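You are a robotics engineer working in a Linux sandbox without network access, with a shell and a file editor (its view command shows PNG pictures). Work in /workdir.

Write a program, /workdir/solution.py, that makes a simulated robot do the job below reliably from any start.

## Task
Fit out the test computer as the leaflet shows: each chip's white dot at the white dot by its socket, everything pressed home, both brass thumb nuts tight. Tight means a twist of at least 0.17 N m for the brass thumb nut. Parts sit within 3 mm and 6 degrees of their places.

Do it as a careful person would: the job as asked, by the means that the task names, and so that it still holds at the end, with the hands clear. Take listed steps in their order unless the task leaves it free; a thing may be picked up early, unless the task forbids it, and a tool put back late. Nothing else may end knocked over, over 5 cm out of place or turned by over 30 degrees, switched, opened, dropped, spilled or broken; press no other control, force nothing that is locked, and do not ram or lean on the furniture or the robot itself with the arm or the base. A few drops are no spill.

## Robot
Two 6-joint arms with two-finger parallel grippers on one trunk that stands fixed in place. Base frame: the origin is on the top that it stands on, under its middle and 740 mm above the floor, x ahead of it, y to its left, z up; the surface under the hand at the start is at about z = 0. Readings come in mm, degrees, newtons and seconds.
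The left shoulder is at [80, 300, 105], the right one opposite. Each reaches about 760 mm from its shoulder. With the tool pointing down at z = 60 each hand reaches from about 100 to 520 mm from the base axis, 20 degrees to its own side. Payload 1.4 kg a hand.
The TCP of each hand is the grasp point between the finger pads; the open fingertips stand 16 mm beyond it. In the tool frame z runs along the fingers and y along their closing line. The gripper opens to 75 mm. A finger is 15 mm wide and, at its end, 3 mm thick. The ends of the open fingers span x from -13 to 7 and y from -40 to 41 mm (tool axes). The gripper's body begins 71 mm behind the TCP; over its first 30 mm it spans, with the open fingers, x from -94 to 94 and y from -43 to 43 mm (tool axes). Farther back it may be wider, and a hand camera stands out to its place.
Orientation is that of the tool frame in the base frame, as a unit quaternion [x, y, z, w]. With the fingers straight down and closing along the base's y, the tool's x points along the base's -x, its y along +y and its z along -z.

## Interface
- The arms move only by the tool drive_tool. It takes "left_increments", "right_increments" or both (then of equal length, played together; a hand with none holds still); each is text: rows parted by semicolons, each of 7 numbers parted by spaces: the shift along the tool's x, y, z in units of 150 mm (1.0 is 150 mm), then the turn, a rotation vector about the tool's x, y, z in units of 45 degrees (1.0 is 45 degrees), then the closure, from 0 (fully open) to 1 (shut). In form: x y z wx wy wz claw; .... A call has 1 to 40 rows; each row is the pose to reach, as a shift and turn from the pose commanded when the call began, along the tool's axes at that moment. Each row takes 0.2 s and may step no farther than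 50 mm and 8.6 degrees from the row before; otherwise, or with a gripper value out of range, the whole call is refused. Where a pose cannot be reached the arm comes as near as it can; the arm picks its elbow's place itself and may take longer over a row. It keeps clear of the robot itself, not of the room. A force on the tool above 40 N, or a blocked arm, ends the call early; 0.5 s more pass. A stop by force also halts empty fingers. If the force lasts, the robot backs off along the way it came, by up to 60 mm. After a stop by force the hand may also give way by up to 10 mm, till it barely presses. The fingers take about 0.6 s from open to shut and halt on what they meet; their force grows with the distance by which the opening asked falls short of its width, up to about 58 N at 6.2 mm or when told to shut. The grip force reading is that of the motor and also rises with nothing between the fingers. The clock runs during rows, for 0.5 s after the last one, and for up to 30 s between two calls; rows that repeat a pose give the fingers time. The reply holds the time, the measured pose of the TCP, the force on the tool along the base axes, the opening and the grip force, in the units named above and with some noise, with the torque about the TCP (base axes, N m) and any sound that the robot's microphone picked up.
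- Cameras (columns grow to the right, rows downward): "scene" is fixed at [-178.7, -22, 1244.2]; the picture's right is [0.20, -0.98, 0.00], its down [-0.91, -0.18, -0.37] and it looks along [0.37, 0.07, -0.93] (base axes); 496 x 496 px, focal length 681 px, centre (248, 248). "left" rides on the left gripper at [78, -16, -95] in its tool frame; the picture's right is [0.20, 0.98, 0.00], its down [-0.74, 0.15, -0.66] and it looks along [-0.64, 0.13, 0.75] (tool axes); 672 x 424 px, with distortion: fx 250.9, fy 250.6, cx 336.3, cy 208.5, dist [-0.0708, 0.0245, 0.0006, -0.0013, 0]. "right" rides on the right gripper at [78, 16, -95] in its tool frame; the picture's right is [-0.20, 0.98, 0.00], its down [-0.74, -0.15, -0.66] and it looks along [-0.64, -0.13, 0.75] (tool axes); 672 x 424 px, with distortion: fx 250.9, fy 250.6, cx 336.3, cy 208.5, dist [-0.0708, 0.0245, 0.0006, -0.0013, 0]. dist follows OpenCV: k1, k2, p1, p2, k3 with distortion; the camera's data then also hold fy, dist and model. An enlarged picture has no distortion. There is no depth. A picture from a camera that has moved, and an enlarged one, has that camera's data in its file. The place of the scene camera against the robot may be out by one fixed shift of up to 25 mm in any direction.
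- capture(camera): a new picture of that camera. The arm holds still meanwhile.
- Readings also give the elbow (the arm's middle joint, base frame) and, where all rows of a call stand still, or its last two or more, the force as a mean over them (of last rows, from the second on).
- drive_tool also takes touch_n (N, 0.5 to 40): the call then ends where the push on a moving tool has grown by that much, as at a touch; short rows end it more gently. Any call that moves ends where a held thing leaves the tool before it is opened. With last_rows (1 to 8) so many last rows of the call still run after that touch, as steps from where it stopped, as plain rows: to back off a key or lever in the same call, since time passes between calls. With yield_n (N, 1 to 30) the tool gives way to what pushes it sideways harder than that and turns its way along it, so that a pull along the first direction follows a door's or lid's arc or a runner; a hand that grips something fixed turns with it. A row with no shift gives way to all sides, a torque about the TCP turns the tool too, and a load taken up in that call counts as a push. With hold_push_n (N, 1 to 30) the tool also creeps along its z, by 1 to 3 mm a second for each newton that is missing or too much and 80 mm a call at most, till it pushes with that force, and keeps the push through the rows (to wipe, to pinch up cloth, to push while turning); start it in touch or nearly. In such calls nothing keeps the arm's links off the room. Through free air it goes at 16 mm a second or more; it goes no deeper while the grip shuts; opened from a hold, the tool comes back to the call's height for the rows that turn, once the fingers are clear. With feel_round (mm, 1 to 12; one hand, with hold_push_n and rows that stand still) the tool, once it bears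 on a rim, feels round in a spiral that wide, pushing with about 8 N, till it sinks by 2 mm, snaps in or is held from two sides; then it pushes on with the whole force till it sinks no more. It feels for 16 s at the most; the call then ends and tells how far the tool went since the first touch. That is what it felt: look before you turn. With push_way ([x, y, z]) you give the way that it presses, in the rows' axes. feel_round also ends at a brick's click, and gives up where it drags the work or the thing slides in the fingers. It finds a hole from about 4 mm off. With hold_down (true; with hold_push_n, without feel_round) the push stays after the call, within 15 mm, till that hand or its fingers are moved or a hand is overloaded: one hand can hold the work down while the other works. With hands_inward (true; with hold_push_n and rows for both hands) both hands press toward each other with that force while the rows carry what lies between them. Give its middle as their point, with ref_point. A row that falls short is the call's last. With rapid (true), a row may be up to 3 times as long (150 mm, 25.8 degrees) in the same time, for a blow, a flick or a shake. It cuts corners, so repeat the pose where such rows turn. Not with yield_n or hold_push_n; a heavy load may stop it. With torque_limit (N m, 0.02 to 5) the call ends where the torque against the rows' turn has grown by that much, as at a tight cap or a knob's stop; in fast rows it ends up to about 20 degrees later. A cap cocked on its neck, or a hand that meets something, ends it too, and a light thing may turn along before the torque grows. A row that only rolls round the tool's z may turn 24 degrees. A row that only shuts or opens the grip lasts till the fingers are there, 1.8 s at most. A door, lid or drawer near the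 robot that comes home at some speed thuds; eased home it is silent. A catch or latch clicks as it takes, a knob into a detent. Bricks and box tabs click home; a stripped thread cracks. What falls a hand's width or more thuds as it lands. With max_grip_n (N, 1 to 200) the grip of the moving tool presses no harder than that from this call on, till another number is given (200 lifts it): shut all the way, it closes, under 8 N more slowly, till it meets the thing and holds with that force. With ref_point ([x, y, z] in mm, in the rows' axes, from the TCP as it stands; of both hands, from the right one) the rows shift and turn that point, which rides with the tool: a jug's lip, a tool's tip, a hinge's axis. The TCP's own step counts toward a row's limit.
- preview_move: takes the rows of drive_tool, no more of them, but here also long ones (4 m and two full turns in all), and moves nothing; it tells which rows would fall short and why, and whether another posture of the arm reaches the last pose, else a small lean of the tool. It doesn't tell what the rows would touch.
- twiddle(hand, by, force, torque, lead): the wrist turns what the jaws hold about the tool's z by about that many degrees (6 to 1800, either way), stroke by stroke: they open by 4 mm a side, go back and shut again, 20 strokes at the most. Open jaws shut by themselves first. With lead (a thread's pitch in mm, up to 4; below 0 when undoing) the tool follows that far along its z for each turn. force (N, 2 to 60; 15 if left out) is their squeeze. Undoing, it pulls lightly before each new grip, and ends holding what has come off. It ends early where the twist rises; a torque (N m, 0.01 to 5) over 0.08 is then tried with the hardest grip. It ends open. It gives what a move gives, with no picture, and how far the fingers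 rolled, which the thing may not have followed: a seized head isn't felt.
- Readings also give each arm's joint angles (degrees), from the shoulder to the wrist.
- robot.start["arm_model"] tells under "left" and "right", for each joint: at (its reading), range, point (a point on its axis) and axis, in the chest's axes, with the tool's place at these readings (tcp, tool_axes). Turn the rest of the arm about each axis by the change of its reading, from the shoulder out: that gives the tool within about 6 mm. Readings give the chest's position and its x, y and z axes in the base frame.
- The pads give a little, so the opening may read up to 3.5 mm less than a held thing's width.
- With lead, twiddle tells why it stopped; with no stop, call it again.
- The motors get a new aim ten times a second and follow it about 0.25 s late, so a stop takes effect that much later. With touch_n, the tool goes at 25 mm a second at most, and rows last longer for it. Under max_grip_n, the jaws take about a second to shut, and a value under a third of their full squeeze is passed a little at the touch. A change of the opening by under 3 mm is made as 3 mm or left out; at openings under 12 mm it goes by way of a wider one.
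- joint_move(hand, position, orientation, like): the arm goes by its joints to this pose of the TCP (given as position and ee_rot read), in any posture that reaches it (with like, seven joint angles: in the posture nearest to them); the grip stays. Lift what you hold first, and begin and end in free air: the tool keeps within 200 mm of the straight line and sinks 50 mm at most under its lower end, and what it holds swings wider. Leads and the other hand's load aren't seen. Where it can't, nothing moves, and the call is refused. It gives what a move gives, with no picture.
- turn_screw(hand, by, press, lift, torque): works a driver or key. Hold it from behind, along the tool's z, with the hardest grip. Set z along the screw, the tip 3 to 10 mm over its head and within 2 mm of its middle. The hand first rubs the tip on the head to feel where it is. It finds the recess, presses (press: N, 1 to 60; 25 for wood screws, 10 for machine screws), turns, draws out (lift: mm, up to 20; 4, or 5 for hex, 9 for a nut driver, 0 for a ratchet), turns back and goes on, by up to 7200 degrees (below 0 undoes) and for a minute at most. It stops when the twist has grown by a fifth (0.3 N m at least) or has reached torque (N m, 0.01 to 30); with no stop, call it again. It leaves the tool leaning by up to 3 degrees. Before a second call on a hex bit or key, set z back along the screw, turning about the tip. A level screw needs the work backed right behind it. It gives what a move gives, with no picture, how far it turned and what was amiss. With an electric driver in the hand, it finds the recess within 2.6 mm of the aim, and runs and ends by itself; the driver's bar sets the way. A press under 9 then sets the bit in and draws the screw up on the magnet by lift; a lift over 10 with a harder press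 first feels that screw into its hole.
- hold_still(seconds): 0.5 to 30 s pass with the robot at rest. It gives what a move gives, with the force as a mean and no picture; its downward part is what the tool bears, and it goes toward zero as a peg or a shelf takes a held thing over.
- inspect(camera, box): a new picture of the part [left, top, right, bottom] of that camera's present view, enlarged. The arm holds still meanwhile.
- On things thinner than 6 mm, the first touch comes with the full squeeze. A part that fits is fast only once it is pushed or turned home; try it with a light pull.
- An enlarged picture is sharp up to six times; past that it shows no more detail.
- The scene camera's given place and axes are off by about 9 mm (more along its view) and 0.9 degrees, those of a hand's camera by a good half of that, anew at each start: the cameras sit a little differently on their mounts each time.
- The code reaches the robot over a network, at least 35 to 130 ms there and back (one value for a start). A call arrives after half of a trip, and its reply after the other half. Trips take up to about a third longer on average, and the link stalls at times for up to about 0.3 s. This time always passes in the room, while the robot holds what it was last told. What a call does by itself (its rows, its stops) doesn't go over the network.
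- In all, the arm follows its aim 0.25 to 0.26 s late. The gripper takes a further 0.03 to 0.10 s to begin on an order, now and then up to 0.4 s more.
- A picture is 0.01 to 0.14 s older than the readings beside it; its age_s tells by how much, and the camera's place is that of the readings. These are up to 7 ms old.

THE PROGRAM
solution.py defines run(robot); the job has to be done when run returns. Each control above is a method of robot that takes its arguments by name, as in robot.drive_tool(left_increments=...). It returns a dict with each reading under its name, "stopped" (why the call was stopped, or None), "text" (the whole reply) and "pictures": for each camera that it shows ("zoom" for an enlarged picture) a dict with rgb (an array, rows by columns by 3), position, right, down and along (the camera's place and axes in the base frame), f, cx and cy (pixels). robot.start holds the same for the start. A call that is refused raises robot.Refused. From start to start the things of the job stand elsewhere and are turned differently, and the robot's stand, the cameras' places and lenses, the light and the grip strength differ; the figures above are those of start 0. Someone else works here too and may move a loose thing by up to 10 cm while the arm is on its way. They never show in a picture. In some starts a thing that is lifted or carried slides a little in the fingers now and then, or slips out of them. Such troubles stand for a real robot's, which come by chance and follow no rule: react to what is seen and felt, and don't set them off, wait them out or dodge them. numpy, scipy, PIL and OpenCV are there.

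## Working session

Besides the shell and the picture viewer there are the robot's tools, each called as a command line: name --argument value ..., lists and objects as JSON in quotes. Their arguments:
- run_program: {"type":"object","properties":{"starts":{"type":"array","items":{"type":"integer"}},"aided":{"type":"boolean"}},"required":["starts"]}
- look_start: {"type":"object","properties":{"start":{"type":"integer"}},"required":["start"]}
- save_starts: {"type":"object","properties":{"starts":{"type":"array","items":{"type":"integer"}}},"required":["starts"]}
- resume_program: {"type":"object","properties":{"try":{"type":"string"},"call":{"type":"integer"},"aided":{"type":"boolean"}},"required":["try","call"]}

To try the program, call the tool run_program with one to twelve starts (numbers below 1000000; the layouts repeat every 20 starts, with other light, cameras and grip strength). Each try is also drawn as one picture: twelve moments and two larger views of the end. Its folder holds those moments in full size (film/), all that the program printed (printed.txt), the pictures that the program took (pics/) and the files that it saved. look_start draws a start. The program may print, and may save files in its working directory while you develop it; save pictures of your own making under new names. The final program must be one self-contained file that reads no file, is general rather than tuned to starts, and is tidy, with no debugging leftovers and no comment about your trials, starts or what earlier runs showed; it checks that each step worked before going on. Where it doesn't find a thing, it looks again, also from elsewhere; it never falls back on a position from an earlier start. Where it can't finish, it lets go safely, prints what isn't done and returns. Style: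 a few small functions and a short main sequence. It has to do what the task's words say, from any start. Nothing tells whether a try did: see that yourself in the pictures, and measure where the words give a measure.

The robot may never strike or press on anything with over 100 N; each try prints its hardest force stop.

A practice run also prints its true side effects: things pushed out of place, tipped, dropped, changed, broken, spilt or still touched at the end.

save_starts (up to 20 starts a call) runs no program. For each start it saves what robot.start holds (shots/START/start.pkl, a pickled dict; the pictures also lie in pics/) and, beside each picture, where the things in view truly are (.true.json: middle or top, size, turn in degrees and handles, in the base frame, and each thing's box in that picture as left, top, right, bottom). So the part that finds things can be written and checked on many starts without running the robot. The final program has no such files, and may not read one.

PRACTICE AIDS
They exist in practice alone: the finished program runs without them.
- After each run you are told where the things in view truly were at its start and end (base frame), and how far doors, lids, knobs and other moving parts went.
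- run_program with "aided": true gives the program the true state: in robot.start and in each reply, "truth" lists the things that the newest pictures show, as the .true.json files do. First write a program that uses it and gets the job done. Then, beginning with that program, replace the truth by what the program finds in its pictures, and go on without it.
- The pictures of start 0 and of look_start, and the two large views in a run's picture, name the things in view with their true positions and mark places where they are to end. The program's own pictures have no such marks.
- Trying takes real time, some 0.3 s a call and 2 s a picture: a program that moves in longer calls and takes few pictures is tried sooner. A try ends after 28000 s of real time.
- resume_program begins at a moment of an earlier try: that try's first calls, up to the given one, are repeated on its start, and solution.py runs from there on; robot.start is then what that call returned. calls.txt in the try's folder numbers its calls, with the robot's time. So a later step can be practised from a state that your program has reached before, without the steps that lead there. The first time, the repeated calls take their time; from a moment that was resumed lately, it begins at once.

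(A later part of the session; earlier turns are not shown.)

```bash
cd /workdir && cat src/d_arm.py src/h_handle.py
```

```text
# ---------------------------------------------------------------- the arms

class Trouble(Exception):
    """A step did not work."""


class Lost(Trouble):
    """A thing is not where it was thought to be."""

    def __init__(self, thing):
        super().__init__(f"the {thing.kind.name if isinstance(thing, Part) else 'board, tray or rack'} is not where it was")
        self.thing = thing


SHOULDER, UPPER_ARM, FOREARM, ELBOW_BEND, WRIST_DROP, HAND = (20, 105), 264.0, 252.3, 13.72, 73.9, (44.05, 0, 166.1)
JOINTS = [0, 1, 3, 4, 5, 6]
OPENING = 75.0
FRICTION = np.array([0.17, 0.33, 0.25, 0.25, 0.3, 0.2])
STIFFNESS = np.array([85, 85, 85, 10, 10, 10]) * 1e3


def reachable(joints):
    if np.isnan(joints).any():
        raise Trouble("a place is out of reach")
    return joints


class Arm:
    """An arm with its hand camera. Poses that go in and out are true ones, as far as it is calibrated."""

    def __init__(self, robot, side):
        self.robot, self.side = robot, side
        model = robot.start["arm_model"][side]
        self.foot = complex(*model["point"][0][:2])
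        self.limits = np.array(model["range"])[JOINTS]
        self.offsets, self.camera_error, self.calibrated = np.zeros(6), np.eye(4), False
        self.opening, self.held, self.lag, self.tint, self.drift = OPENING, None, np.zeros(6), 1.0, np.eye(4)
        self.read(robot.start)
        self.told = self.forward(self.joints)
        self.lens = Picture(robot.start["pictures"][side])
        self.nominal_mount = inv(self.told) @ self.lens.pose

    def links(self, joints):
        """Elbow, wrist, centre of the hand's joints and the motor beside it, for each set of joint angles."""
        swing, upper, fore, pitch = np.radians(np.moveaxis(joints, -1, 0)[:4])
        spans = [UPPER_ARM * np.exp(1j * upper), FOREARM * np.exp(1j * (upper + fore - np.radians(ELBOW_BEND))),
                 WRIST_DROP * np.exp(1j * (upper + fore + pitch)), -65j * np.exp(1j * (upper + fore + pitch))]
        plane = SHOULDER[1] + 1j * SHOULDER[0] + np.cumsum(spans, 0)
        ground = self.foot + plane.imag * np.exp(-1j * swing)
        return np.stack([ground.real, ground.imag, plane.real], -1)

    def forward(self, joints):
        q = np.reshape(joints, (-1, 6))
        turn = (Rotation.from_euler("ZY", np.c_[-q[:, 0], q[:, 1:4].sum(1)], degrees=True)
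                * Rotation.from_euler("XZ", np.c_[90 - q[:, 4], -q[:, 5]], degrees=True))
        tools = np.tile(np.eye(4), (len(q), 1, 1))
        tools[:, :3, :3], tools[:, :3, 3] = turn.as_matrix(), self.links(q)[2] + turn.apply(HAND)
        return tools.reshape(np.shape(joints)[:-1] + (4, 4))

    def inverse(self, tools):
        """Joint angles for each tool pose; NaN where it is too far away."""
        t = np.reshape(tools, (-1, 4, 4))
        centre = t[:, :3, 3] - t[:, :3, :3] @ HAND
        ground = centre[:, 0] + 1j * centre[:, 1] - self.foot
        turn = Rotation.from_rotvec(np.outer(-np.angle(ground), (0, 0, 1))) * Rotation.from_matrix(t[:, :3, :3])
        pitch, yaw, roll = turn.as_euler("YXZ").T
        pitch %= 2 * np.pi
        span = centre[:, 2] - SHOULDER[1] + 1j * (abs(ground) - SHOULDER[0]) - WRIST_DROP * np.exp(1j * pitch)
        with np.errstate(invalid="ignore"):
            bend = np.arccos((abs(span) ** 2 - UPPER_ARM ** 2 - FOREARM ** 2) / (2 * UPPER_ARM * FOREARM))
            upper = np.angle(span / (UPPER_ARM + FOREARM * np.exp(1j * bend)))
        q = np.degrees([-np.angle(ground), upper, bend, pitch - upper - bend, -yaw, -roll]).T
        return (q + (0, 0, ELBOW_BEND, -ELBOW_BEND, 90, 0)).reshape(np.shape(tools)[:-2] + (6,))

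    def slack(self, joints):
        """Degrees left to the nearest limit, for true joint angles."""
        read = joints - self.offsets
        left = np.minimum(read - self.limits[:, 0], self.limits[:, 1] - read).min(-1)
        return np.nan_to_num(np.minimum(left, joints[..., 2] - 2 * ELBOW_BEND), nan=-90)

    @property
    def tool(self):
        return self.drift @ self.forward(self.joints + self.offsets)

    def aim(self, tool):
        """What the motors read when the tool truly has this pose, near the present one."""
        return reachable(self.inverse(inv(self.drift) @ tool)) - self.offsets

    @property
    def mount(self):
        return self.nominal_mount @ self.camera_error

    def read(self, reply):
        tool = pose(reply[f"{self.side}_position"], Rotation.from_quat(reply[f"{self.side}_ee_rot"]).as_rotvec(degrees=True))
        self.joints, self.width = self.inverse(tool), reply[f"{self.side}_grip_width"]
        self.force, self.reply = np.array(reply[f"{self.side}_force"]), reply
        self.twist = reply[f"{self.side}_wrist_torque"][2]

    def drive(self, path, **options):
        """Plays a path of joint angles, as the motors read them. Tells whether it ran to its end."""
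        tools = self.forward(np.array(path))
        for first in range(0, len(tools), 40):
            steps = inv(self.told) @ tools[first:first + 40]
            rows = [np.r_[step[:3, 3] / 150, turn_of(step) / 45, 1 - self.opening / OPENING] for step in steps]
            text = ";".join(" ".join(f"{value:.5f}" for value in row) for row in rows)
            self.read(self.robot.drive_tool(**{f"{self.side}_increments": text}, **options))
            stopped = self.reply["stopped"] or "out of reach" in self.reply["text"]
            self.told = self.forward(self.joints) if stopped else self.told @ steps[-1]
            if self.held and self.width < 0.15 * self.held.kind.width:
                part, self.held = self.held, None
                raise Lost(part)
            if stopped:
                return False
        return True

    def sweep(self, stops, stride=35.0):
        """Rows that go by the joints from the present command through these stops, with a pause at each."""
        path = [self.inverse(self.told)]
        for stop in stops:
            for count in itertools.count(1):
                rows = np.linspace(path[-1], stop, count + 1)
                tools = self.forward(rows)
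                turns = Rotation.from_matrix((inv(tools[:-1]) @ tools[1:])[:, :3, :3]).magnitude()
                if norm(np.diff(tools[:, :3, 3], axis=0), axis=1).max() < stride and np.degrees(turns.max()) < 7.5:
                    break
            path += [*rows[1:], stop]
        return path[1:]

    def slide(self, shift, stride=4.0):
        """Moves the command in a straight line by this shift."""
        count = int(norm(shift) / stride) + 1
        line = [pose(np.multiply(shift, k / count)) @ self.told for k in [*range(1, count + 1), count]]
        return self.drive(reachable(self.inverse(line)))

    def strain(self, joints, force, point):
        """By how much each joint has to be told beyond its place to push down with this force at this point of the tool."""
        heights = (self.forward(joints + self.offsets + np.r_[np.zeros((1, 6)), 1e-3 * np.eye(6)]) @ np.r_[point, 1])[:, 2]
        return np.degrees(np.degrees((heights[0] - heights[1:]) / 1e-3) * force / STIFFNESS)

    def follow(self, tools, force=0):
        """Goes through these poses, which lie near the present one and near each other, bearing down with this force."""
        stops = [stop + self.lag + self.strain(stop, force, (0, 0, 10)) for stop in self.aim(np.array(tools))]
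        return self.drive(self.sweep(stops[:1], 4) + [*stops[1:], stops[-1]])

    def press(self, force, point):
        """Pushes straight down at this point of the tool, and eases off again."""
        rest = self.inverse(self.told)
        self.drive(self.sweep([rest + self.strain(self.joints, force, point)], 4))
        self.drive(self.sweep([rest], 10))

    def grip(self, opening, force=200):
        self.opening = float(np.clip(opening, 0, OPENING))
        self.drive([self.inverse(self.told)] * 6, max_grip_n=force)

    def settle(self, tool, points=((0, 0, 16),), within=0.6, tries=5, rise=5):
        """Comes down onto a pose, again and again till these points of the tool are within so much of their places.

        Each joint always arrives from the same side, so that its friction can be made up for."""
        goal = self.aim(tool)
        lifted = self.aim(raised(tool, rise)) - goal
        side = np.where(lifted > (0.05, 0.2, 0.05, 0.05, 0.05, 0.05), 1, -1)
        run_up = side * np.maximum(abs(lifted), 2 * FRICTION + (0.2, 0.6, 0.4, 0.3, 0.2, 0.2))
        for attempt in range(tries):
            aim = goal + self.lag - side * FRICTION
            if not self.drive(self.sweep([aim + run_up]) + [aim + run_up * share for share in (0.6, 0.3, 0.1, 0, 0)]):
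                raise Trouble("the hand met something")
            self.lag = np.clip(self.lag + 0.6 * (goal - self.joints), -1.5, 1.5)
            miss = carry(self.tool, points) - carry(tool, points)
            if norm(miss * (1, 1, 0.4), axis=1).max() < within * (1 + 0.1 * attempt):
                return

    def look(self, points):
        """An enlarged picture of these points."""
        self.lens.pose = self.tool @ self.mount
        return self.true_view(self.robot.inspect(camera=self.side, box=self.lens.frame(points))["pictures"]["zoom"])

    def glance(self, joints, points):
        """An enlarged picture of these points from a posture nearby, to which the way is clear."""
        rest = self.inverse(self.told)
        self.drive(self.sweep([joints - self.offsets]))
        picture = self.look(points)
        self.drive(self.sweep([rest]))
        return picture

    def true_view(self, data):
        picture = Picture(data, self.tint)
        picture.pose = self.tool @ inv(self.forward(self.joints)) @ picture.given @ self.camera_error
        return picture

    def fingers(self, tool):
        return [Thing(FINGERS[side], tool @ flat(0, side * max(0.495 * self.width - 0.08, 0))) for side in (-1, 1)]

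    def hand(self, picture):
        tool = picture.pose @ inv(self.mount)
        return self.fingers(tool) + [Thing(PALM_SHAPE, tool)]


# ---------------------------------------------------------------- picking and carrying

@functools.cache
def grips(kind, by_ends):
    """Tool poses, in the part's frame, that take it from above by its sides or by its ends; and a cost for each."""
    tools, costs = [], []
    spots = [kind.middle] if by_ends else [(offset, kind.middle[1]) for offset in kind.offsets]
    tilts, bites = (0, -10, 10, 15, -20, 20, 24, 27, -30, 30, -38, -46), (kind.bite, (kind.bite + kind.height) / 2)
    for turn, tilt, (x, y), bite in itertools.product((0, 180), tilts, spots, bites):
        tool = flat(0, 0, 0, turn + 90 * by_ends) @ pose(turn=(0, 180 + tilt, 0))
        pad, tips = carry(tool, (1 - 6 * np.clip(tilt / 25, -1, 1), 0, 16)), carry(tool, [(7, 0, 16), (-5, 0, 16)])
        tools.append(flat(x - pad[0], y - pad[1], bite - tips[:, 2].min()) @ tool)
        costs.append(abs(tilt) / 10 + abs(x) / 8 + 6 * (bite > kind.bite))
    return np.array(tools), np.array(costs)


def lean(in_fuse):
    """The angle from a fuse's axis to the tool's, about their closing line."""
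    return np.degrees(np.arctan2(in_fuse[..., 0, 2], -in_fuse[..., 2, 2]))


def upright(in_fuse, tilt):
    """The tool's pose in a fuse's frame once the fuse has been swung till that angle is this tilt."""
    return FUSE_HEAD @ pose(turn=(0, lean(in_fuse) - tilt, 0)) @ inv(FUSE_HEAD) @ in_fuse


def hurdle(arm, tools, relief, opening):
    """For each row of tool poses: a cost for nearing things or the arm's limits; infinite where one of them can't be taken,
    or the first one can't be come at from above."""
    joints = arm.inverse(tools)
    slack = arm.slack(joints).min(1)
    cost = np.where(slack > 2, 8 / np.maximum(slack, 2) + np.maximum(60 - joints[:, 0, 2], 0) / 10, np.inf)
    for column in joints.transpose(1, 0, 2):
        rows = np.flatnonzero(np.isfinite(cost))
        if len(rows):
            depth = intrusion(arm, column[rows], relief, opening)
            cost[rows] += np.where(depth > 3, np.inf, 2 * depth) + np.maximum(6 - elbow_room(arm, column[rows], opening) / 3, 0) ** 2
    rows = np.flatnonzero(np.isfinite(cost))
    if len(rows):
        cost[rows[intrusion(arm, above(arm, joints[rows, 0], 65), relief, opening, wide=True) > 2]] = np.inf
    return cost


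@dataclass
class Move:
    """A part's pose, as turned to suit the grip, and the pose to which that arm can carry it; the tool's pose on each."""
    cost: float
    arm: Arm
    part: Part
    width: float
    start: np.ndarray
    grip: np.ndarray
    goal: np.ndarray
    hold: np.ndarray
    direct: bool = False


def descent(arm, tools):
    return np.stack([lifted(arm, tools, height) for height in (0, 12, 24)], -3)


def takings(arm, relief, part, skew):
    """Tool poses that take a part with the pads at this skew to its sides, its width between them, and the cost of each
    with the part either way round. The pads turn it till its sides or its ends lie against them."""
    by_ends, middle = skew > 45, flat(*part.kind.middle)
    takes = middle @ flat(0, 0, 0, skew - 90 * by_ends) @ inv(middle) @ grips(part.kind, by_ends)[0]
    width = abs(flat(0, 0, 0, skew)[:2, 1]) @ (part.kind.length, part.kind.width)
    costs = np.array([hurdle(arm, descent(arm, part.pose @ flat(0, 0, 0, turn) @ takes), relief, width + 10) for turn in part.kind.turns])
    return takes, width, costs + (3 * by_ends + abs(skew - 90 * by_ends) / 5 if width < OPENING - 15 else np.inf)


def awkward(cell, part):
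    """A cost for taking a part where that has failed before, or a fuse that lies aslant."""
    return 8 * sum(norm(miss - part.pose[:3, 3]) < 12 for miss in cell.misses) + 15 * (part.kind is LYING_FUSE and part.pose[2, 2] < 0.98)


def plan(cell, arm, relief, part, goal, kind=None, skew=0):
    """The best way for this arm to carry a part to a goal: a seat for that kind, else a place on the table."""
    (takes, width, taking), (puts, costs) = takings(arm, relief, part, skew), grips(part.kind, skew > 45)
    way = [flat(0, 0, height) for height in ((0, kind.depth + 3, kind.depth + 14) if kind else (0, 12, 24))]
    way += [flat(0, 0, kind.depth, -turn) for turn in (50, 100) if kind is NUT]
    way += [pose(turn=(0, tilt, 0)) for tilt in (-5, 5) if kind is FUSE and not skew]
    if kind is FUSE and part.kind is LYING_FUSE:
        rows, tilts = np.transpose(list(itertools.product(np.flatnonzero(costs < 6), range(-30, 31, 10))))
        takes, taking, swings = takes[rows], taking[:, rows], abs(lean(inv(LIE) @ takes[rows]) - tilts)
        puts = np.array([upright(inv(LIE) @ take, tilt) for take, tilt in zip(takes, tilts)])
        costs = np.where(swings < 90, swings / 20 + abs(tilts) / 8, np.inf)
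    goals = [goal @ flat(0, 0, 0, turn) for turn in (kind or part.kind).turns]
    putting = np.array([hurdle(arm, end @ np.array(way) @ puts[:, None], relief, width + 6) for end in goals])
    total = costs + taking.min(0) + 2 * putting.min(0) + awkward(cell, part) + 3 * cell.setbacks * cell.chance.random(len(costs))
    best = total.argmin()
    start = part.pose @ flat(0, 0, 0, part.kind.turns[taking[:, best].argmin()])
    return Move(total[best], arm, part, width, start, takes[best], goals[putting[:, best].argmin()], puts[best], kind is not None)


def cheapest(moves):
    return min(moves, key=lambda move: move.cost)


def free_places(cell, *arms):
    """Places on the table with room round them, those that suit these arms best first."""
    points = carry(cell.board.pose, AREA)
    points = points[(cell.relief().intrusion(points[:, None], 3) < MARGINS[3] + 1) & (points[:, 0] > 100)]
    stretch = np.max([abs(abs(points[:, 0] + 1j * points[:, 1] - arm.foot) - 340) for arm in arms], 0)
    return points[np.argsort(stretch)]


def resting_on(tool, point):
    """The tool's pose, shifted so that its shut fingertips rest on this point."""
    tips = carry(tool, list(itertools.product((7, -5), (-2.6, 2.6), (16,))))
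    return pose(point - tips[tips[:, 2] < tips[:, 2].min() + 1].mean(0)) @ tool


def drags(cell, relief, part):
    """Moves that draw a loose part into the open under the shut fingertips, in a way that does not tip it."""
    kind, body, moves = part.kind, carry(part.pose, part.kind.skin), []
    top = carry(part.pose, (*kind.middle, kind.height - 0.5))
    tilts = np.array(list(itertools.product(range(0, 360, 15), (-20, 0, 20), (-38, -20, 0, 15, 30))))
    tools = np.array([resting_on(flat(0, 0, 0, yaw) @ pose(turn=(bank, 0, 0)) @ pose(turn=(0, 180 + tilt, 0)), top) for yaw, bank, tilt in tilts])
    starts = [hurdle(arm, descent(arm, tools), relief, 0) + abs(tilts[:, 1:]).sum(1) / 15 for arm in cell.arms]
    for bearing, length in itertools.product(range(0, 360, 20), (35, 70)):
        shift = flat(0, 0, 0, bearing)[:3, 0] * length
        rubs = relief.intrusion(body + np.linspace(0, shift, 15)[:, None] + (0, 0, 1), 0)
        if rubs.max() > rubs[0] or any(2.2 * kind.height * abs(shift @ part.pose[:3, :2]) / length > (kind.length, kind.width)):
            continue
        goal = flat(*(part.pose[:2, 3] + shift[:2]), 0, heading(part.pose[:, 0]))
        after = min(takings(arm, relief, Part(kind, goal), 0)[2].min() for arm in cell.arms) + relief.intrusion(carry(goal, kind.skin), 2) / 4
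        for arm, start in zip(cell.arms, starts):
            rows = np.argsort(start)[:30]
            costs = start[rows] + hurdle(arm, np.array([pose(shift * k / 3) for k in (1, 2, 3)]) @ tools[rows, None], relief, 0) / 2
            grip = inv(part.pose) @ tools[rows[costs.argmin()]]
            moves.append(Move(3 + costs.min() + min(after, 16) / 2, arm, part, 0, part.pose, grip, pose(shift) @ part.pose, grip))
    return moves


def relays(cell, relief, part, kind, seat):
    """Moves that take a part to a place on the table from which it can get to its seat."""
    lifts = [(takings(arm, relief, part, skew)[2].min(), skew, arm)
             for arm in cell.arms for skew in ((0,) if kind is NUT else (0, -15, 15, -28, 28, -38, 38, 90, 75, 105, 60, 120))]
    lifts.sort(key=lambda lift: lift[0])
    moves = drags(cell, relief, part) if part.holder is None and lifts[0][0] + awkward(cell, part) > 8 else []
    for cost, skew, first in lifts[:4]:
        for second in cell.arms if np.isfinite(cost) else []:
            for place in free_places(cell, first, second)[:6]:
                options = [plan(cell, first, relief, part, flat(*place, yaw), None, skew) for yaw in range(0, 360 // len(part.kind.turns), 30)]
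                for there in options:
                    if np.isfinite(there.cost):
                        there.cost += plan(cell, second, relief, Part(part.kind, there.goal), seat, kind).cost
                if np.isfinite(cheapest(options).cost):
                    return moves + options
    return moves


def choose(cell, kind, seat):
    """The move that brings a part of this kind to its seat, or else nearer to it."""
    parts = [part for part in cell.parts if fitted_as(part) is kind and part.holder is not cell.board]
    reliefs = {part: cell.relief(part) for part in [part for part in parts if within(part, Thing(kind.shape, seat), 2).any()] or parts}
    moves = [plan(cell, arm, relief, part, seat, kind, 90 * (part.kind is FUSE)) for arm in cell.arms for part, relief in reliefs.items()]
    if moves and cheapest(moves).cost > 14 and kind not in (MEMORY, *CARDS):
        moves += [move for part, relief in reliefs.items() for move in relays(cell, relief, part, kind, seat)]
    if not moves:
        raise Trouble(f"no {kind.name} is in sight")
    if cheapest(moves).cost == np.inf:
        raise Lost(parts[cell.setbacks % len(parts)])
    return cheapest(moves)


def sight(cell, arm, anchor, points, doubt=(2, 2, 2, 0.6, 0.6, 0.6), least=0.45):
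    """Looks at these points and learns from the anchor, a thing that stands still, where the tool truly is."""
    if arm.held:
        arm.held.pose = arm.tool @ arm.held.in_hand
        points = [*points, *corners_of(arm.held, 4)]
    picture = arm.look(points)
    body = [anchor] + [part for part in cell.parts if part.holder is anchor is cell.board]
    found = fit(picture, body, arm.hand(picture) + cell.things(*body), doubt, flat(*np.mean(points, 0)), 8, 0.65 if anchor is cell.board else 0.85)
    if found.score < least:
        raise Lost(anchor)
    arm.drift, picture.pose = inv(found.motion) @ arm.drift, inv(found.motion) @ picture.pose
    return picture


def see_part(cell, arm, part, doubt):
    if part.holder is None:
        return sight(cell, arm, part, corners_of(part, 2.5 * doubt), (doubt, doubt, 2, 0.6, 0.6, doubt), 0.4)
    picture = sight(cell, arm, part.holder, corners_of(part, 15 + 15 * doubt), (doubt, doubt, 2, 0.6, 0.6, doubt / 2))
    if part.holder.shape is RACK:
        part.pose = flat(*part.pose[:3, 3], heading(part.pose[:, 0]))    # held upright, it does not bind in its slot
        return
    found = fit(picture, [part], arm.hand(picture) + cell.things(part), (doubt, *PLAY[TRAY][1:]), tries=6)
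    if found.score < 0.35:
        raise Lost(part)
    part.pose = found.motion @ part.pose


def between_pads(kind, in_hand):
    """The pose in the hand once the pads have centred and squared the part."""
    axis, squared, centre = in_hand[:3, abs(in_hand[1, :2]).argmax()], np.eye(4), (*kind.middle, kind.bite)
    squared[:3, :3] = Rotation.align_vectors([(0, np.sign(axis[1]), 0)], [axis])[0].as_matrix() @ in_hand[:3, :3]
    squared[:3, 3] = carry(in_hand, centre) * (1, 0, 1) - carry(squared, centre)
    return squared


def see_held(cell, arm, picture):
    """The pose of the held part by this picture, allowing for a slide in the fingers."""
    part = arm.held
    part.pose = arm.tool @ part.in_hand
    others, pads = arm.hand(picture) + cell.things(part), arm.tool @ flat(0, 0, 12)
    firm = fit(picture, [part], others, (0.3, 0.7, 0.3, 1, 0.3, 1), pads, 4)
    slid = firm if edge_on(part) else fit(picture, [part], others, (2, 0.7, 2.5, 1, 5, 1), pads, 10, 0.9)
    if slid.score > firm.score + 0.1:
        log("SLID", firm.score, slid.score)
        part.in_hand, firm = inv(arm.tool) @ slid.motion @ part.pose, slid
    part.pose = firm.motion @ part.pose


def edge_on(part):
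    """Whether the hand's camera sees no more than the edge of the held part."""
    return part.kind in (MEMORY, *CARDS) or part.kind is FUSE and abs(part.in_hand[1, 0]) > 0.7


def show_held(cell, arm):
    """Holds the part up to the other hand's camera, face on, to see how it sits between the fingers."""
    part, viewer, mirror = arm.held, cell.other(arm), (np.sign(arm.foot.imag), 1, 1, 1, 1, 1)
    cell.travel(arm, SHOWING * mirror)
    part.pose, fingers, pads = arm.tool @ part.in_hand, arm.fingers(arm.tool), arm.tool @ flat(0, 0, 12)
    picture = viewer.glance(WATCHING * mirror, np.r_[corners_of(part, 12), carry(arm.tool, [(-60, 0, -55), (20, 0, -55)])])
    others = [Thing(PALM_SHAPE, arm.tool)] + viewer.hand(picture) + cell.things(part)
    picture.pose = inv(fit(picture, [part] + fingers, others, (3, 3, 3, 0.7, 0.7, 0.7), pads, 10, 0.6).motion) @ picture.pose
    held = fit(picture, [part], fingers + others, (3, 0.1, 3, 0.1, 5, 0.1), pads, 10, 0.9)
    hand = fit(picture, fingers, [Thing(part.shape, held.motion @ part.pose)] + others, (2, 0.1, 2, 0.1, 1, 0.1), pads, 10, 0.9)
    log("SHOWN", held.score, hand.score, gap(inv(pads) @ part.pose, inv(hand.motion @ pads) @ held.motion @ part.pose))
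    if min(held.score, hand.score) > 0.4:
        part.in_hand = inv(hand.motion @ arm.tool) @ held.motion @ part.pose


def approach(cell, move, opening):
    """Brings the hand by sight to just above its grip on the part. Tells the way up from there."""
    arm, part, grip = move.arm, move.part, move.grip
    part.pose = move.start
    cell.take_up(arm)
    arm.grip(opening)
    cell.travel(arm, above(arm, arm.inverse(part.pose @ grip), 60))
    see_part(cell, arm, part, 5)
    arm.drift = cell.shift(part.holder or part, inv(arm.drift)) @ arm.drift
    way = descent(arm, part.pose @ grip)
    rise = (way[1] - way[0])[:3, 3] / 12
    arm.settle(way[1], tries=1)
    with contextlib.suppress(Lost):
        see_part(cell, arm, part, 1)
    arm.settle(pose(5 * rise) @ part.pose @ grip, within=0.8)
    return rise


def drag(cell, move):
    arm, shift = move.arm, (move.goal - move.start)[:3, 3]
    rise = approach(cell, move, 0)
    tools = [pose(shift * share) @ move.part.pose @ move.grip for share in np.linspace(0, 1, 15)]
    arm.slide(-6 * rise, 2)
    arm.follow(tools, 4)
    log("dragged", gap(tools[-1], arm.tool), arm.force, truth(move.part.kind.name.split()[-1]))
    arm.slide((0, 0, 40))
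    look_for(cell, move.part, move.goal[:3, 3])


def stays(cell, arm, holder):
    """Whether a holder has stayed on the table as a part was lifted out of it."""
    picture, arm.held.pose = arm.look(corners_of(holder)), arm.tool @ arm.held.in_hand
    found = fit(picture, [holder], arm.hand(picture) + cell.things(holder), (2, 2, 2, 0.6, 0.6, 1), tries=4)
    return found.score > 0.5 and (found.motion @ holder.pose)[2, 3] < 8


def pick(cell, move):
    arm, part, grip = move.arm, move.part, move.grip
    way, relief = descent(arm, move.start @ grip)[None], cell.relief(part)
    cell.misses.append(move.start[:3, 3])
    rise = approach(cell, move, move.width + next((play - 4 for play in (32, 24) if hurdle(arm, way, relief, move.width + play)[0] < 2), 10))
    arm.slide(-5 * rise, 2)
    with contextlib.suppress(Lost):
        see_part(cell, arm, part, 1)
    if norm(gap(arm.tool, part.pose @ grip)[:3]) > 6:
        raise Trouble(f"the fingers do not get round the {part.kind.name}")
    arm.grip(0, 50)
    log("gripped", gap(between_pads(part.kind, inv(arm.tool) @ part.pose), inv(grip)), arm.width)
    if not 0.15 * move.width < arm.width < move.width + 3:
        raise Lost(part)
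    cell.misses.pop()
    arm.held, holder, part.holder, part.in_hand = part, part.holder, None, between_pads(part.kind, inv(arm.tool) @ part.pose)
    arm.slide(24 * rise)
    if holder and not stays(cell, arm, holder):
        arm.slide(-26 * rise, 2)
        let_go(arm)
        part.holder = holder
        raise Lost(holder)


def let_go(arm):
    part, arm.held = arm.held, None
    part.pose, part.grip, part.in_hand = arm.tool @ part.in_hand, inv(part.in_hand), None
    arm.grip(arm.width + 12)


def put_down(cell, arm, place):
    part = arm.held
    cell.travel(arm, arm.inverse(raised(place, 14) @ inv(part.in_hand)))
    arm.settle(raised(place, 7) @ inv(part.in_hand), tries=1)
    arm.slide((0, 0, -12), 2)
    let_go(arm)
    part.pose = place
    arm.slide((0, 0, 25))
```

```bash
cd /workdir && cat src/i_seat.py src/j_main.py
```

```text
# ---------------------------------------------------------------- seating

NUDGES = np.array([(0, 0), (0, 0), (1.4, 0), (-1.4, 0), (0, 0.7), (0, -0.7)])


def see_board(cell, arm, seat):
    """An enlarged picture of a seat; where the board does not show well in it, a wider one."""
    def around(span):
        return carry(seat, list(itertools.product((-span, span), (10 - span, span - 10), (0, PCB - seat[2, 3]))))

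    with contextlib.suppress(Lost):
        return sight(cell, arm, cell.board, around(40))
    sight(cell, arm, cell.board, around(120), (12, 12, 3, 1, 1, 4))
    return sight(cell, arm, cell.board, around(40), least=0.3)


def stand_up(cell, arm, tilt):
    """Swings a fuse that was picked up lying till it hangs upright from the tilted fingers: held lightly, it is wiped up along a post."""
    part, angle = arm.held, lean(inv(arm.held.in_hand)) - tilt
    side, reach, hold = np.sign(angle), FUSE_HEAD[2, 3] * abs(np.sin(np.radians(angle))), upright(inv(part.in_hand), tilt)
    way = np.array([flat(side * away, 0, height) for away, height in ((reach + 8, -14), (reach + 4, -24), (0, 0), (12, 8))])
    walls = np.array([cell.board.pose @ flat(*post, 60, yaw) @ flat(side * 6.9, 0) for post in POSTS for yaw in range(30, 360, 60)])
    wall = walls[hurdle(arm, walls[:, None] @ way @ hold, cell.relief(), arm.width).argmin()]
    cell.travel(arm, arm.inverse(wall @ way[0] @ hold))
    see_held(cell, arm, see_board(cell, arm, wall))
    hold = upright(inv(part.pose) @ arm.tool, tilt)
    arm.settle(wall @ way[1] @ hold, within=1)
    arm.grip(0, 3)
    aways = []
    for push in range(9, 45, 3):
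        arm.follow([wall @ flat(side * (reach - push), 0, min(push - 30, 2)) @ hold])
        aways.append(side * (inv(wall) @ arm.tool @ inv(hold))[0, 3])
        log("wipe", push, (inv(wall) @ arm.tool @ inv(hold))[:3, 3], arm.force, arm.reply[arm.side + "_grasp_force"], arm.width, [t for t in truth("fuse") if t[1][0] > 30])
        if sum(away < 2.5 for away in aways) > 2:
            break
    arm.grip(0, 50)
    arm.follow([wall @ flat(side * (aways[-1] - 3), 0, 2) @ hold])
    picture = see_board(cell, arm, wall)
    rest = wall @ flat(0, 0, (inv(wall) @ arm.tool @ inv(hold))[2, 3])
    found = fit(picture, [Thing(FUSE.shape, rest)], arm.hand(picture) + cell.things(part), (0.15, 1.5, 2, 1, 1, 1), rest @ FUSE_HEAD, 8)
    part.in_hand = inv(arm.tool) @ found.motion @ rest
    log("stood", lean(inv(part.in_hand)), gap(inv(hold), part.in_hand), found.score, [t for t in truth("fuse") if t[1][0] > 30])
    arm.slide(wall[:3, :3] @ way[3, :3, 3])


def hover(cell, arm, seat):
    part = arm.held
    if edge_on(part):
        show_held(cell, arm)
    cell.travel(arm, arm.inverse(raised(seat, part.kind.depth + 14) @ inv(part.in_hand)))


def line_up(cell, arm, goal):
    """Brings the held part to this pose by sight."""
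    part = arm.held
    for within in (0.7, 0.7, 0.8, 0.9, 1.1, 1.5, 2.5):
        see_held(cell, arm, see_board(cell, arm, goal))
        feet = corners_of(part)[::2]
        miss = carry(goal @ inv(part.pose), feet) - feet
        log("miss", gap(part.pose, goal), "in hand", gap(arm.tool @ part.in_hand, part.pose))
        if norm(miss * (1, 1, 0.25), axis=1).max() < within:
            return
        arm.settle(goal @ inv(part.pose) @ arm.tool, carry(inv(arm.tool), feet), 0.55, 4)
    raise Trouble(f"the {part.kind.name} can't be lined up")


def proud(part, seat):
    """How far the higher end of a part stands out of its seat."""
    ends = part.shape.bounds[0, :, :1] * (1, 0, 0)
    return carry(inv(seat) @ part.pose, ends)[:, 2].max()


def insert(cell, arm, seat):
    """Lets the held part down into its seat and pushes it in. Where it lands on the rim, it tries a little beside."""
    part, kind = arm.held, arm.held.kind
    for nudge in NUDGES[:, ::1 if kind.length > kind.width else -1]:
        hover(cell, arm, seat)
        line_up(cell, arm, seat @ flat(*nudge, kind.depth + 4.5))
        arm.slide((0, 0, -proud(part, seat) - 2), 2)
        for force in (kind.push, kind.push + 7) if kind.push else (3,):
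            arm.press(force, part.in_hand[:3, 3])
            if kind.depth < 3:
                return
            see_held(cell, arm, see_board(cell, arm, seat))
            log("pushed", force, proud(part, seat), gap(seat, part.pose), arm.force)
            if not 0.7 < proud(part, seat) < kind.depth - 1.5:
                break
        if proud(part, seat) < kind.home:
            return
        arm.slide((0, 0, kind.depth + 8))
    raise Trouble(f"the {kind.name} does not go in")


def start_nut(cell, arm, seat):
    """Sets the held nut on its stud and gives it a first turn, till it stays there under a light pull."""
    nut, yaws = arm.held, np.arange(0, -91, -7.5)
    hover(cell, arm, seat)
    for nudge in (0, 0, 1.5, -1.5, 3, -3):
        line_up(cell, arm, seat @ flat(nudge, 0, NUT.depth + 4.5))
        tools = np.array([seat @ flat(nudge, 0, NUT.depth - 1, yaw) @ inv(nut.pose) @ arm.tool for yaw in yaws])
        arm.slide((0, 0, NUT.depth - 1 - proud(nut, seat)), 2)
        arm.follow(tools, 4)
        log("turned", gap(tools[-1], arm.tool), arm.force, truth("nut"))
        arm.follow(raised(tools[-1:], 11))
        see_held(cell, arm, see_board(cell, arm, seat))
        log("pushed", -4, proud(nut, seat), gap(seat, nut.pose), truth("nut"))
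        if proud(nut, seat) < NUT.depth + 1:
            arm.follow(tools[-1:])
            return
        arm.follow(raised(tools[::-1], 11))
    raise Trouble("the thumb nut does not take")


def press_top(cell, arm, part, seat, force):
    """Presses on the middle of a part with the shut fingertips."""
    top = np.array([0, 0, part.kind.height + 5])
    tool = resting_on(part.grip, top)
    arm.grip(0, 30)
    if norm(gap(arm.tool, seat @ tool)[:3]) > 45:
        cell.travel(arm, arm.inverse(raised(seat @ tool, 20)))
        see_board(cell, arm, seat)
    arm.settle(seat @ tool, tries=2)
    arm.slide((0, 0, -9), 2)
    arm.press(force, carry(inv(tool), top))
    arm.slide((0, 0, 30))


def see_seated(cell, arm, part, seat, doubt=(0.4, 0.4, 2, 1, 1, 0.4)):
    """Looks at a part that has been let go at its seat. Tells how well it shows there."""
    part.pose = seat
    picture = see_board(cell, arm, seat)
    found = fit(picture, [part], arm.hand(picture) + cell.things(part), doubt, tries=6)
    part.pose = found.motion @ seat
    log("seen at seat", found.score, proud(part, seat), gap(seat, part.pose))
    return found.score


def check_seated(cell, arm, part, seat):
    """How far a part stands out of its seat; where it does not show well, it is looked at from elsewhere."""
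    for _ in range(4):
        if see_seated(cell, arm, part, seat) > 0.4:
            return proud(part, seat)
        cell.look_elsewhere(arm, carry(seat, (0, 0, part.kind.height / 2)))
    raise Lost(part)


def press_home(cell, arm, part, seat):
    arm.slide((0, 0, 25))
    height = check_seated(cell, arm, part, seat)
    for force in (29, 33) if part.kind in (*CHIPS, SINK) else ():
        press_top(cell, arm, part, seat, force)
        height = check_seated(cell, arm, part, seat)
        if height < 0.6:
            break
    if height > part.kind.home:
        raise Trouble(f"the {part.kind.name} is not home")


def tighten(arm, tools, idle):
    """Turns through these poses with the full grip, a little at a time. Tells whether the twist has risen enough."""
    arm.grip(0)
    twists = []
    for first in range(0, len(tools) - 2, 2):
        arm.follow(tools[first:first + 3], 1)
        twists.append(arm.twist - idle)
        log("tighten", first, twists[-1] > 0.24, idle, twists[-1], arm.width, arm.reply[arm.side + "_grasp_force"], gap(tools[first + 2], arm.tool), truth("nut"))
        if twists[-1] > 0.24 or sum(twist > 0.15 for twist in twists) > 2:
            return arm.width > 0.8 * NUT.width
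    return False


def screw_on(cell, arm, nut, seat):
    """Runs a nut that is on its stud down with light strokes, and tightens it till the twist has risen in two grips."""
    def tools(angles, height):
        return np.array([seat @ flat(0, 0, height, yaw) @ nut.grip for yaw in angles])

    yaws, heights, idle, tight = np.arange(-202.5, 203, 7.5), [NUT.depth - 1.5], [], 0
    free = np.isfinite(hurdle(arm, np.stack([tools(yaws, 0), tools(yaws, 8)], 1), cell.relief(nut), NUT.width + 11))
    stroke = yaws[(yaws > yaws[~free & (yaws < -90)].max(initial=-999)) & (yaws < yaws[~free & (yaws > 0)].min(initial=999))]
    log("stroke", stroke[0], stroke[-1])
    while tight < 2:
        if len(idle) > 4000 / np.ptp(stroke):
            raise Trouble("the thumb nut does not get tight")
        arm.follow(tools(stroke, heights[-1]))
        if see_seated(cell, arm, nut, raised(seat, heights[-1]), (0.3, 0.3, 1.5, 0.3, 0.3, 0.1)) < 0.25:
            raise Lost(nut)
        heights.append(max(proud(nut, seat), 0))
        arm.settle(tools(stroke[-1:], heights[-1])[0], tries=2)
        if len(idle) < 2 or 0.7 < heights[-1] < heights[-4:][0] - 0.4:
            arm.grip(0, 15)
            arm.follow(tools(stroke[::-1], heights[-1]), 1)
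            log("ran", heights[-1], arm.width, arm.twist, truth("nut"))
        else:
            tight += tighten(arm, tools(stroke[::-1], heights[-1]), np.median(idle))
        idle.append(arm.twist)
        arm.grip(NUT.width + 11)
    arm.slide((0, 0, 25))


# ---------------------------------------------------------------- the job

def set_up(cell):
    score, cell.board.pose = find_board(cell.scene, [], (300, 100), 450, (10, 10, 0.3, 0.1, 0.1, 4))
    if score < 0.2:
        cell.scene = Picture(cell.robot.capture(camera="scene")["pictures"]["scene"])
        score, cell.board.pose = find_board(cell.scene, [], (300, 100), 450, (10, 10, 0.3, 0.1, 0.1, 4))
    if cell.board.pose is None:
        raise Trouble("the board is not in sight")
    for arm in cell.arms:
        cell.calibrate(arm)
    cell.take_up(cell.arms[0])
    survey(cell, lambda: not missing(cell), cell.board.pose[:3, 3])


def fetch(cell, kind, place):
    """Gets a part of this kind into the hand that can seat it. Tells its place, as turned to suit the grip."""
    for _ in range(5):
        move = choose(cell, kind, cell.board.pose @ place)
        log("MOVE", kind.name, move.arm.side, move.direct, "grip" if move.width else "DRAG", move.cost, gap(np.eye(4), move.start), (move.goal - move.start)[:2, 3], "tilt", turn_of(flat(0, 0, 0, 90 - heading(move.grip[:, 1])) @ move.grip @ pose(turn=(0, 180, 0)))[1], move.grip[:3, 3])
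        (pick if move.width else drag)(cell, move)
        if move.direct:
            if move.part.kind is LYING_FUSE:
                move.part.kind, move.part.in_hand = FUSE, move.part.in_hand @ LIE
                stand_up(cell, move.arm, lean(move.hold))
            return inv(cell.board.pose) @ move.goal
        if move.width:
            put_down(cell, move.arm, move.goal)
    raise Trouble(f"the {kind.name} can't be brought to its seat")


def bring(cell, kind, place):
    """Has a part of this kind in hand: the one that is held, if it is bound for this place. Tells the arm, the part and its seat."""
    if cell.active.held and (cell.bound_for is None or norm(gap(cell.bound_for, place)[:3]) > 1):
        set_aside(cell, cell.active)
    if not cell.active.held:
        cell.bound_for = None
        cell.bound_for = fetch(cell, kind, place)
    return cell.active, cell.active.held, cell.board.pose @ cell.bound_for


def needs_regrip(cell, place):
    """Whether there is no room at this place for a hand that holds a fuse by its sides, and none stands ready to be taken by its faces."""
    seat, relief = cell.board.pose @ place, cell.relief()
    room = min(plan(cell, arm, relief, Part(FUSE, raised(seat, 20)), seat, FUSE).cost for arm in cell.arms)
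    return room > 18 and not any(part.kind is FUSE for part in cell.parts)


def fit_part(cell, kind, place):
    arm, part, seat = bring(cell, kind, place)
    (start_nut if kind is NUT else insert)(cell, arm, seat)
    let_go(arm)
    (screw_on if kind is NUT else press_home)(cell, arm, part, seat)
    part.holder = cell.board
    if norm(gap(seat, arm.drift @ seat)[:2]) > 5:
        arm.drift = cell.shift(cell.board, inv(arm.drift)) @ arm.drift
    return part


def set_aside(cell, arm):
    """Puts the held part down on the table. One that can't stand there is forgotten."""
    part, relief = arm.held, cell.relief()
    places = np.array([flat(*place, yaw) for place in free_places(cell, arm)[:12] for yaw in range(0, 360, 30)])
    costs = hurdle(arm, np.array([raised(places, height) for height in (0, 14)]).swapaxes(0, 1) @ inv(part.in_hand), relief, arm.width + 12)
    put_down(cell, arm, places[costs.argmin()])
    if part.kind in (FUSE, MEMORY, *CARDS):
        cell.parts.remove(part)


def find_board_again(cell, arm):
    for _ in range(6):
        cell.look_elsewhere(arm, cell.board.pose[:3, 3], (300, 380))
        picture = arm.look(corners_of(cell.board, 120))
        score, place = find_board(picture, arm.hand(picture), cell.board.pose[:2, 3], 220, (4, 4, 2, 0.6, 0.6, 4))
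        if score > 0.45:
            cell.shift(cell.board, place @ inv(cell.board.pose))
            return
    raise Trouble("the board is not in sight")


def recover(cell, trouble):
    """Backs off, frees the hand unless it is worth another try, and looks for whatever is no longer where it was."""
    arm, gone = cell.active, getattr(trouble, "thing", None)
    around = arm.tool[:3, 3]
    if not arm.held:
        arm.grip(max(arm.width, 12) + 10)
    arm.drive(arm.sweep([above(arm, arm.joints, 25)], 4))
    if gone is cell.board:
        return find_board_again(cell, arm)
    if arm.held and arm.held.kind in (MEMORY, *CARDS):
        return
    if arm.held:
        set_aside(cell, arm)
    look_for(cell, gone, around)


def do_step(cell, kind, place):
    trouble = None
    for cell.setbacks in range(7):
        try:
            if trouble:
                recover(cell, trouble)
            if place is FUSE_PLACES[0] and needs_regrip(cell, place):
                fit_part(cell, kind, FUSE_PLACES[1]).holder = None
            return fit_part(cell, kind, place)
        except (Trouble, cell.robot.Refused) as caught:
            log("TROUBLE", repr(caught)[:80])
            trouble = caught
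    raise Trouble(f"the {kind.name} can't be fitted ({trouble})")


def stand_back(cell):
    arm = cell.active
    with contextlib.suppress(Trouble, cell.robot.Refused):
        if arm.held:
            set_aside(cell, arm)
    with contextlib.suppress(Trouble, cell.robot.Refused):
        arm.grip(max(arm.width, 30))
        cell.park(arm)


def run(robot):
    cell, left = Cell(robot), list(SEATS)
    try:
        set_up(cell)
        while left:
            do_step(cell, *left[0])
            left.pop(0)
        print("Done: every part is home and both thumb nuts are tight.")
    except (Trouble, robot.Refused) as trouble:
        print(f"Stopped: {trouble}. Not fitted: {', '.join(kind.name for kind, _ in left)}.")
    if cell.board.pose is not None:
        stand_back(cell)
```

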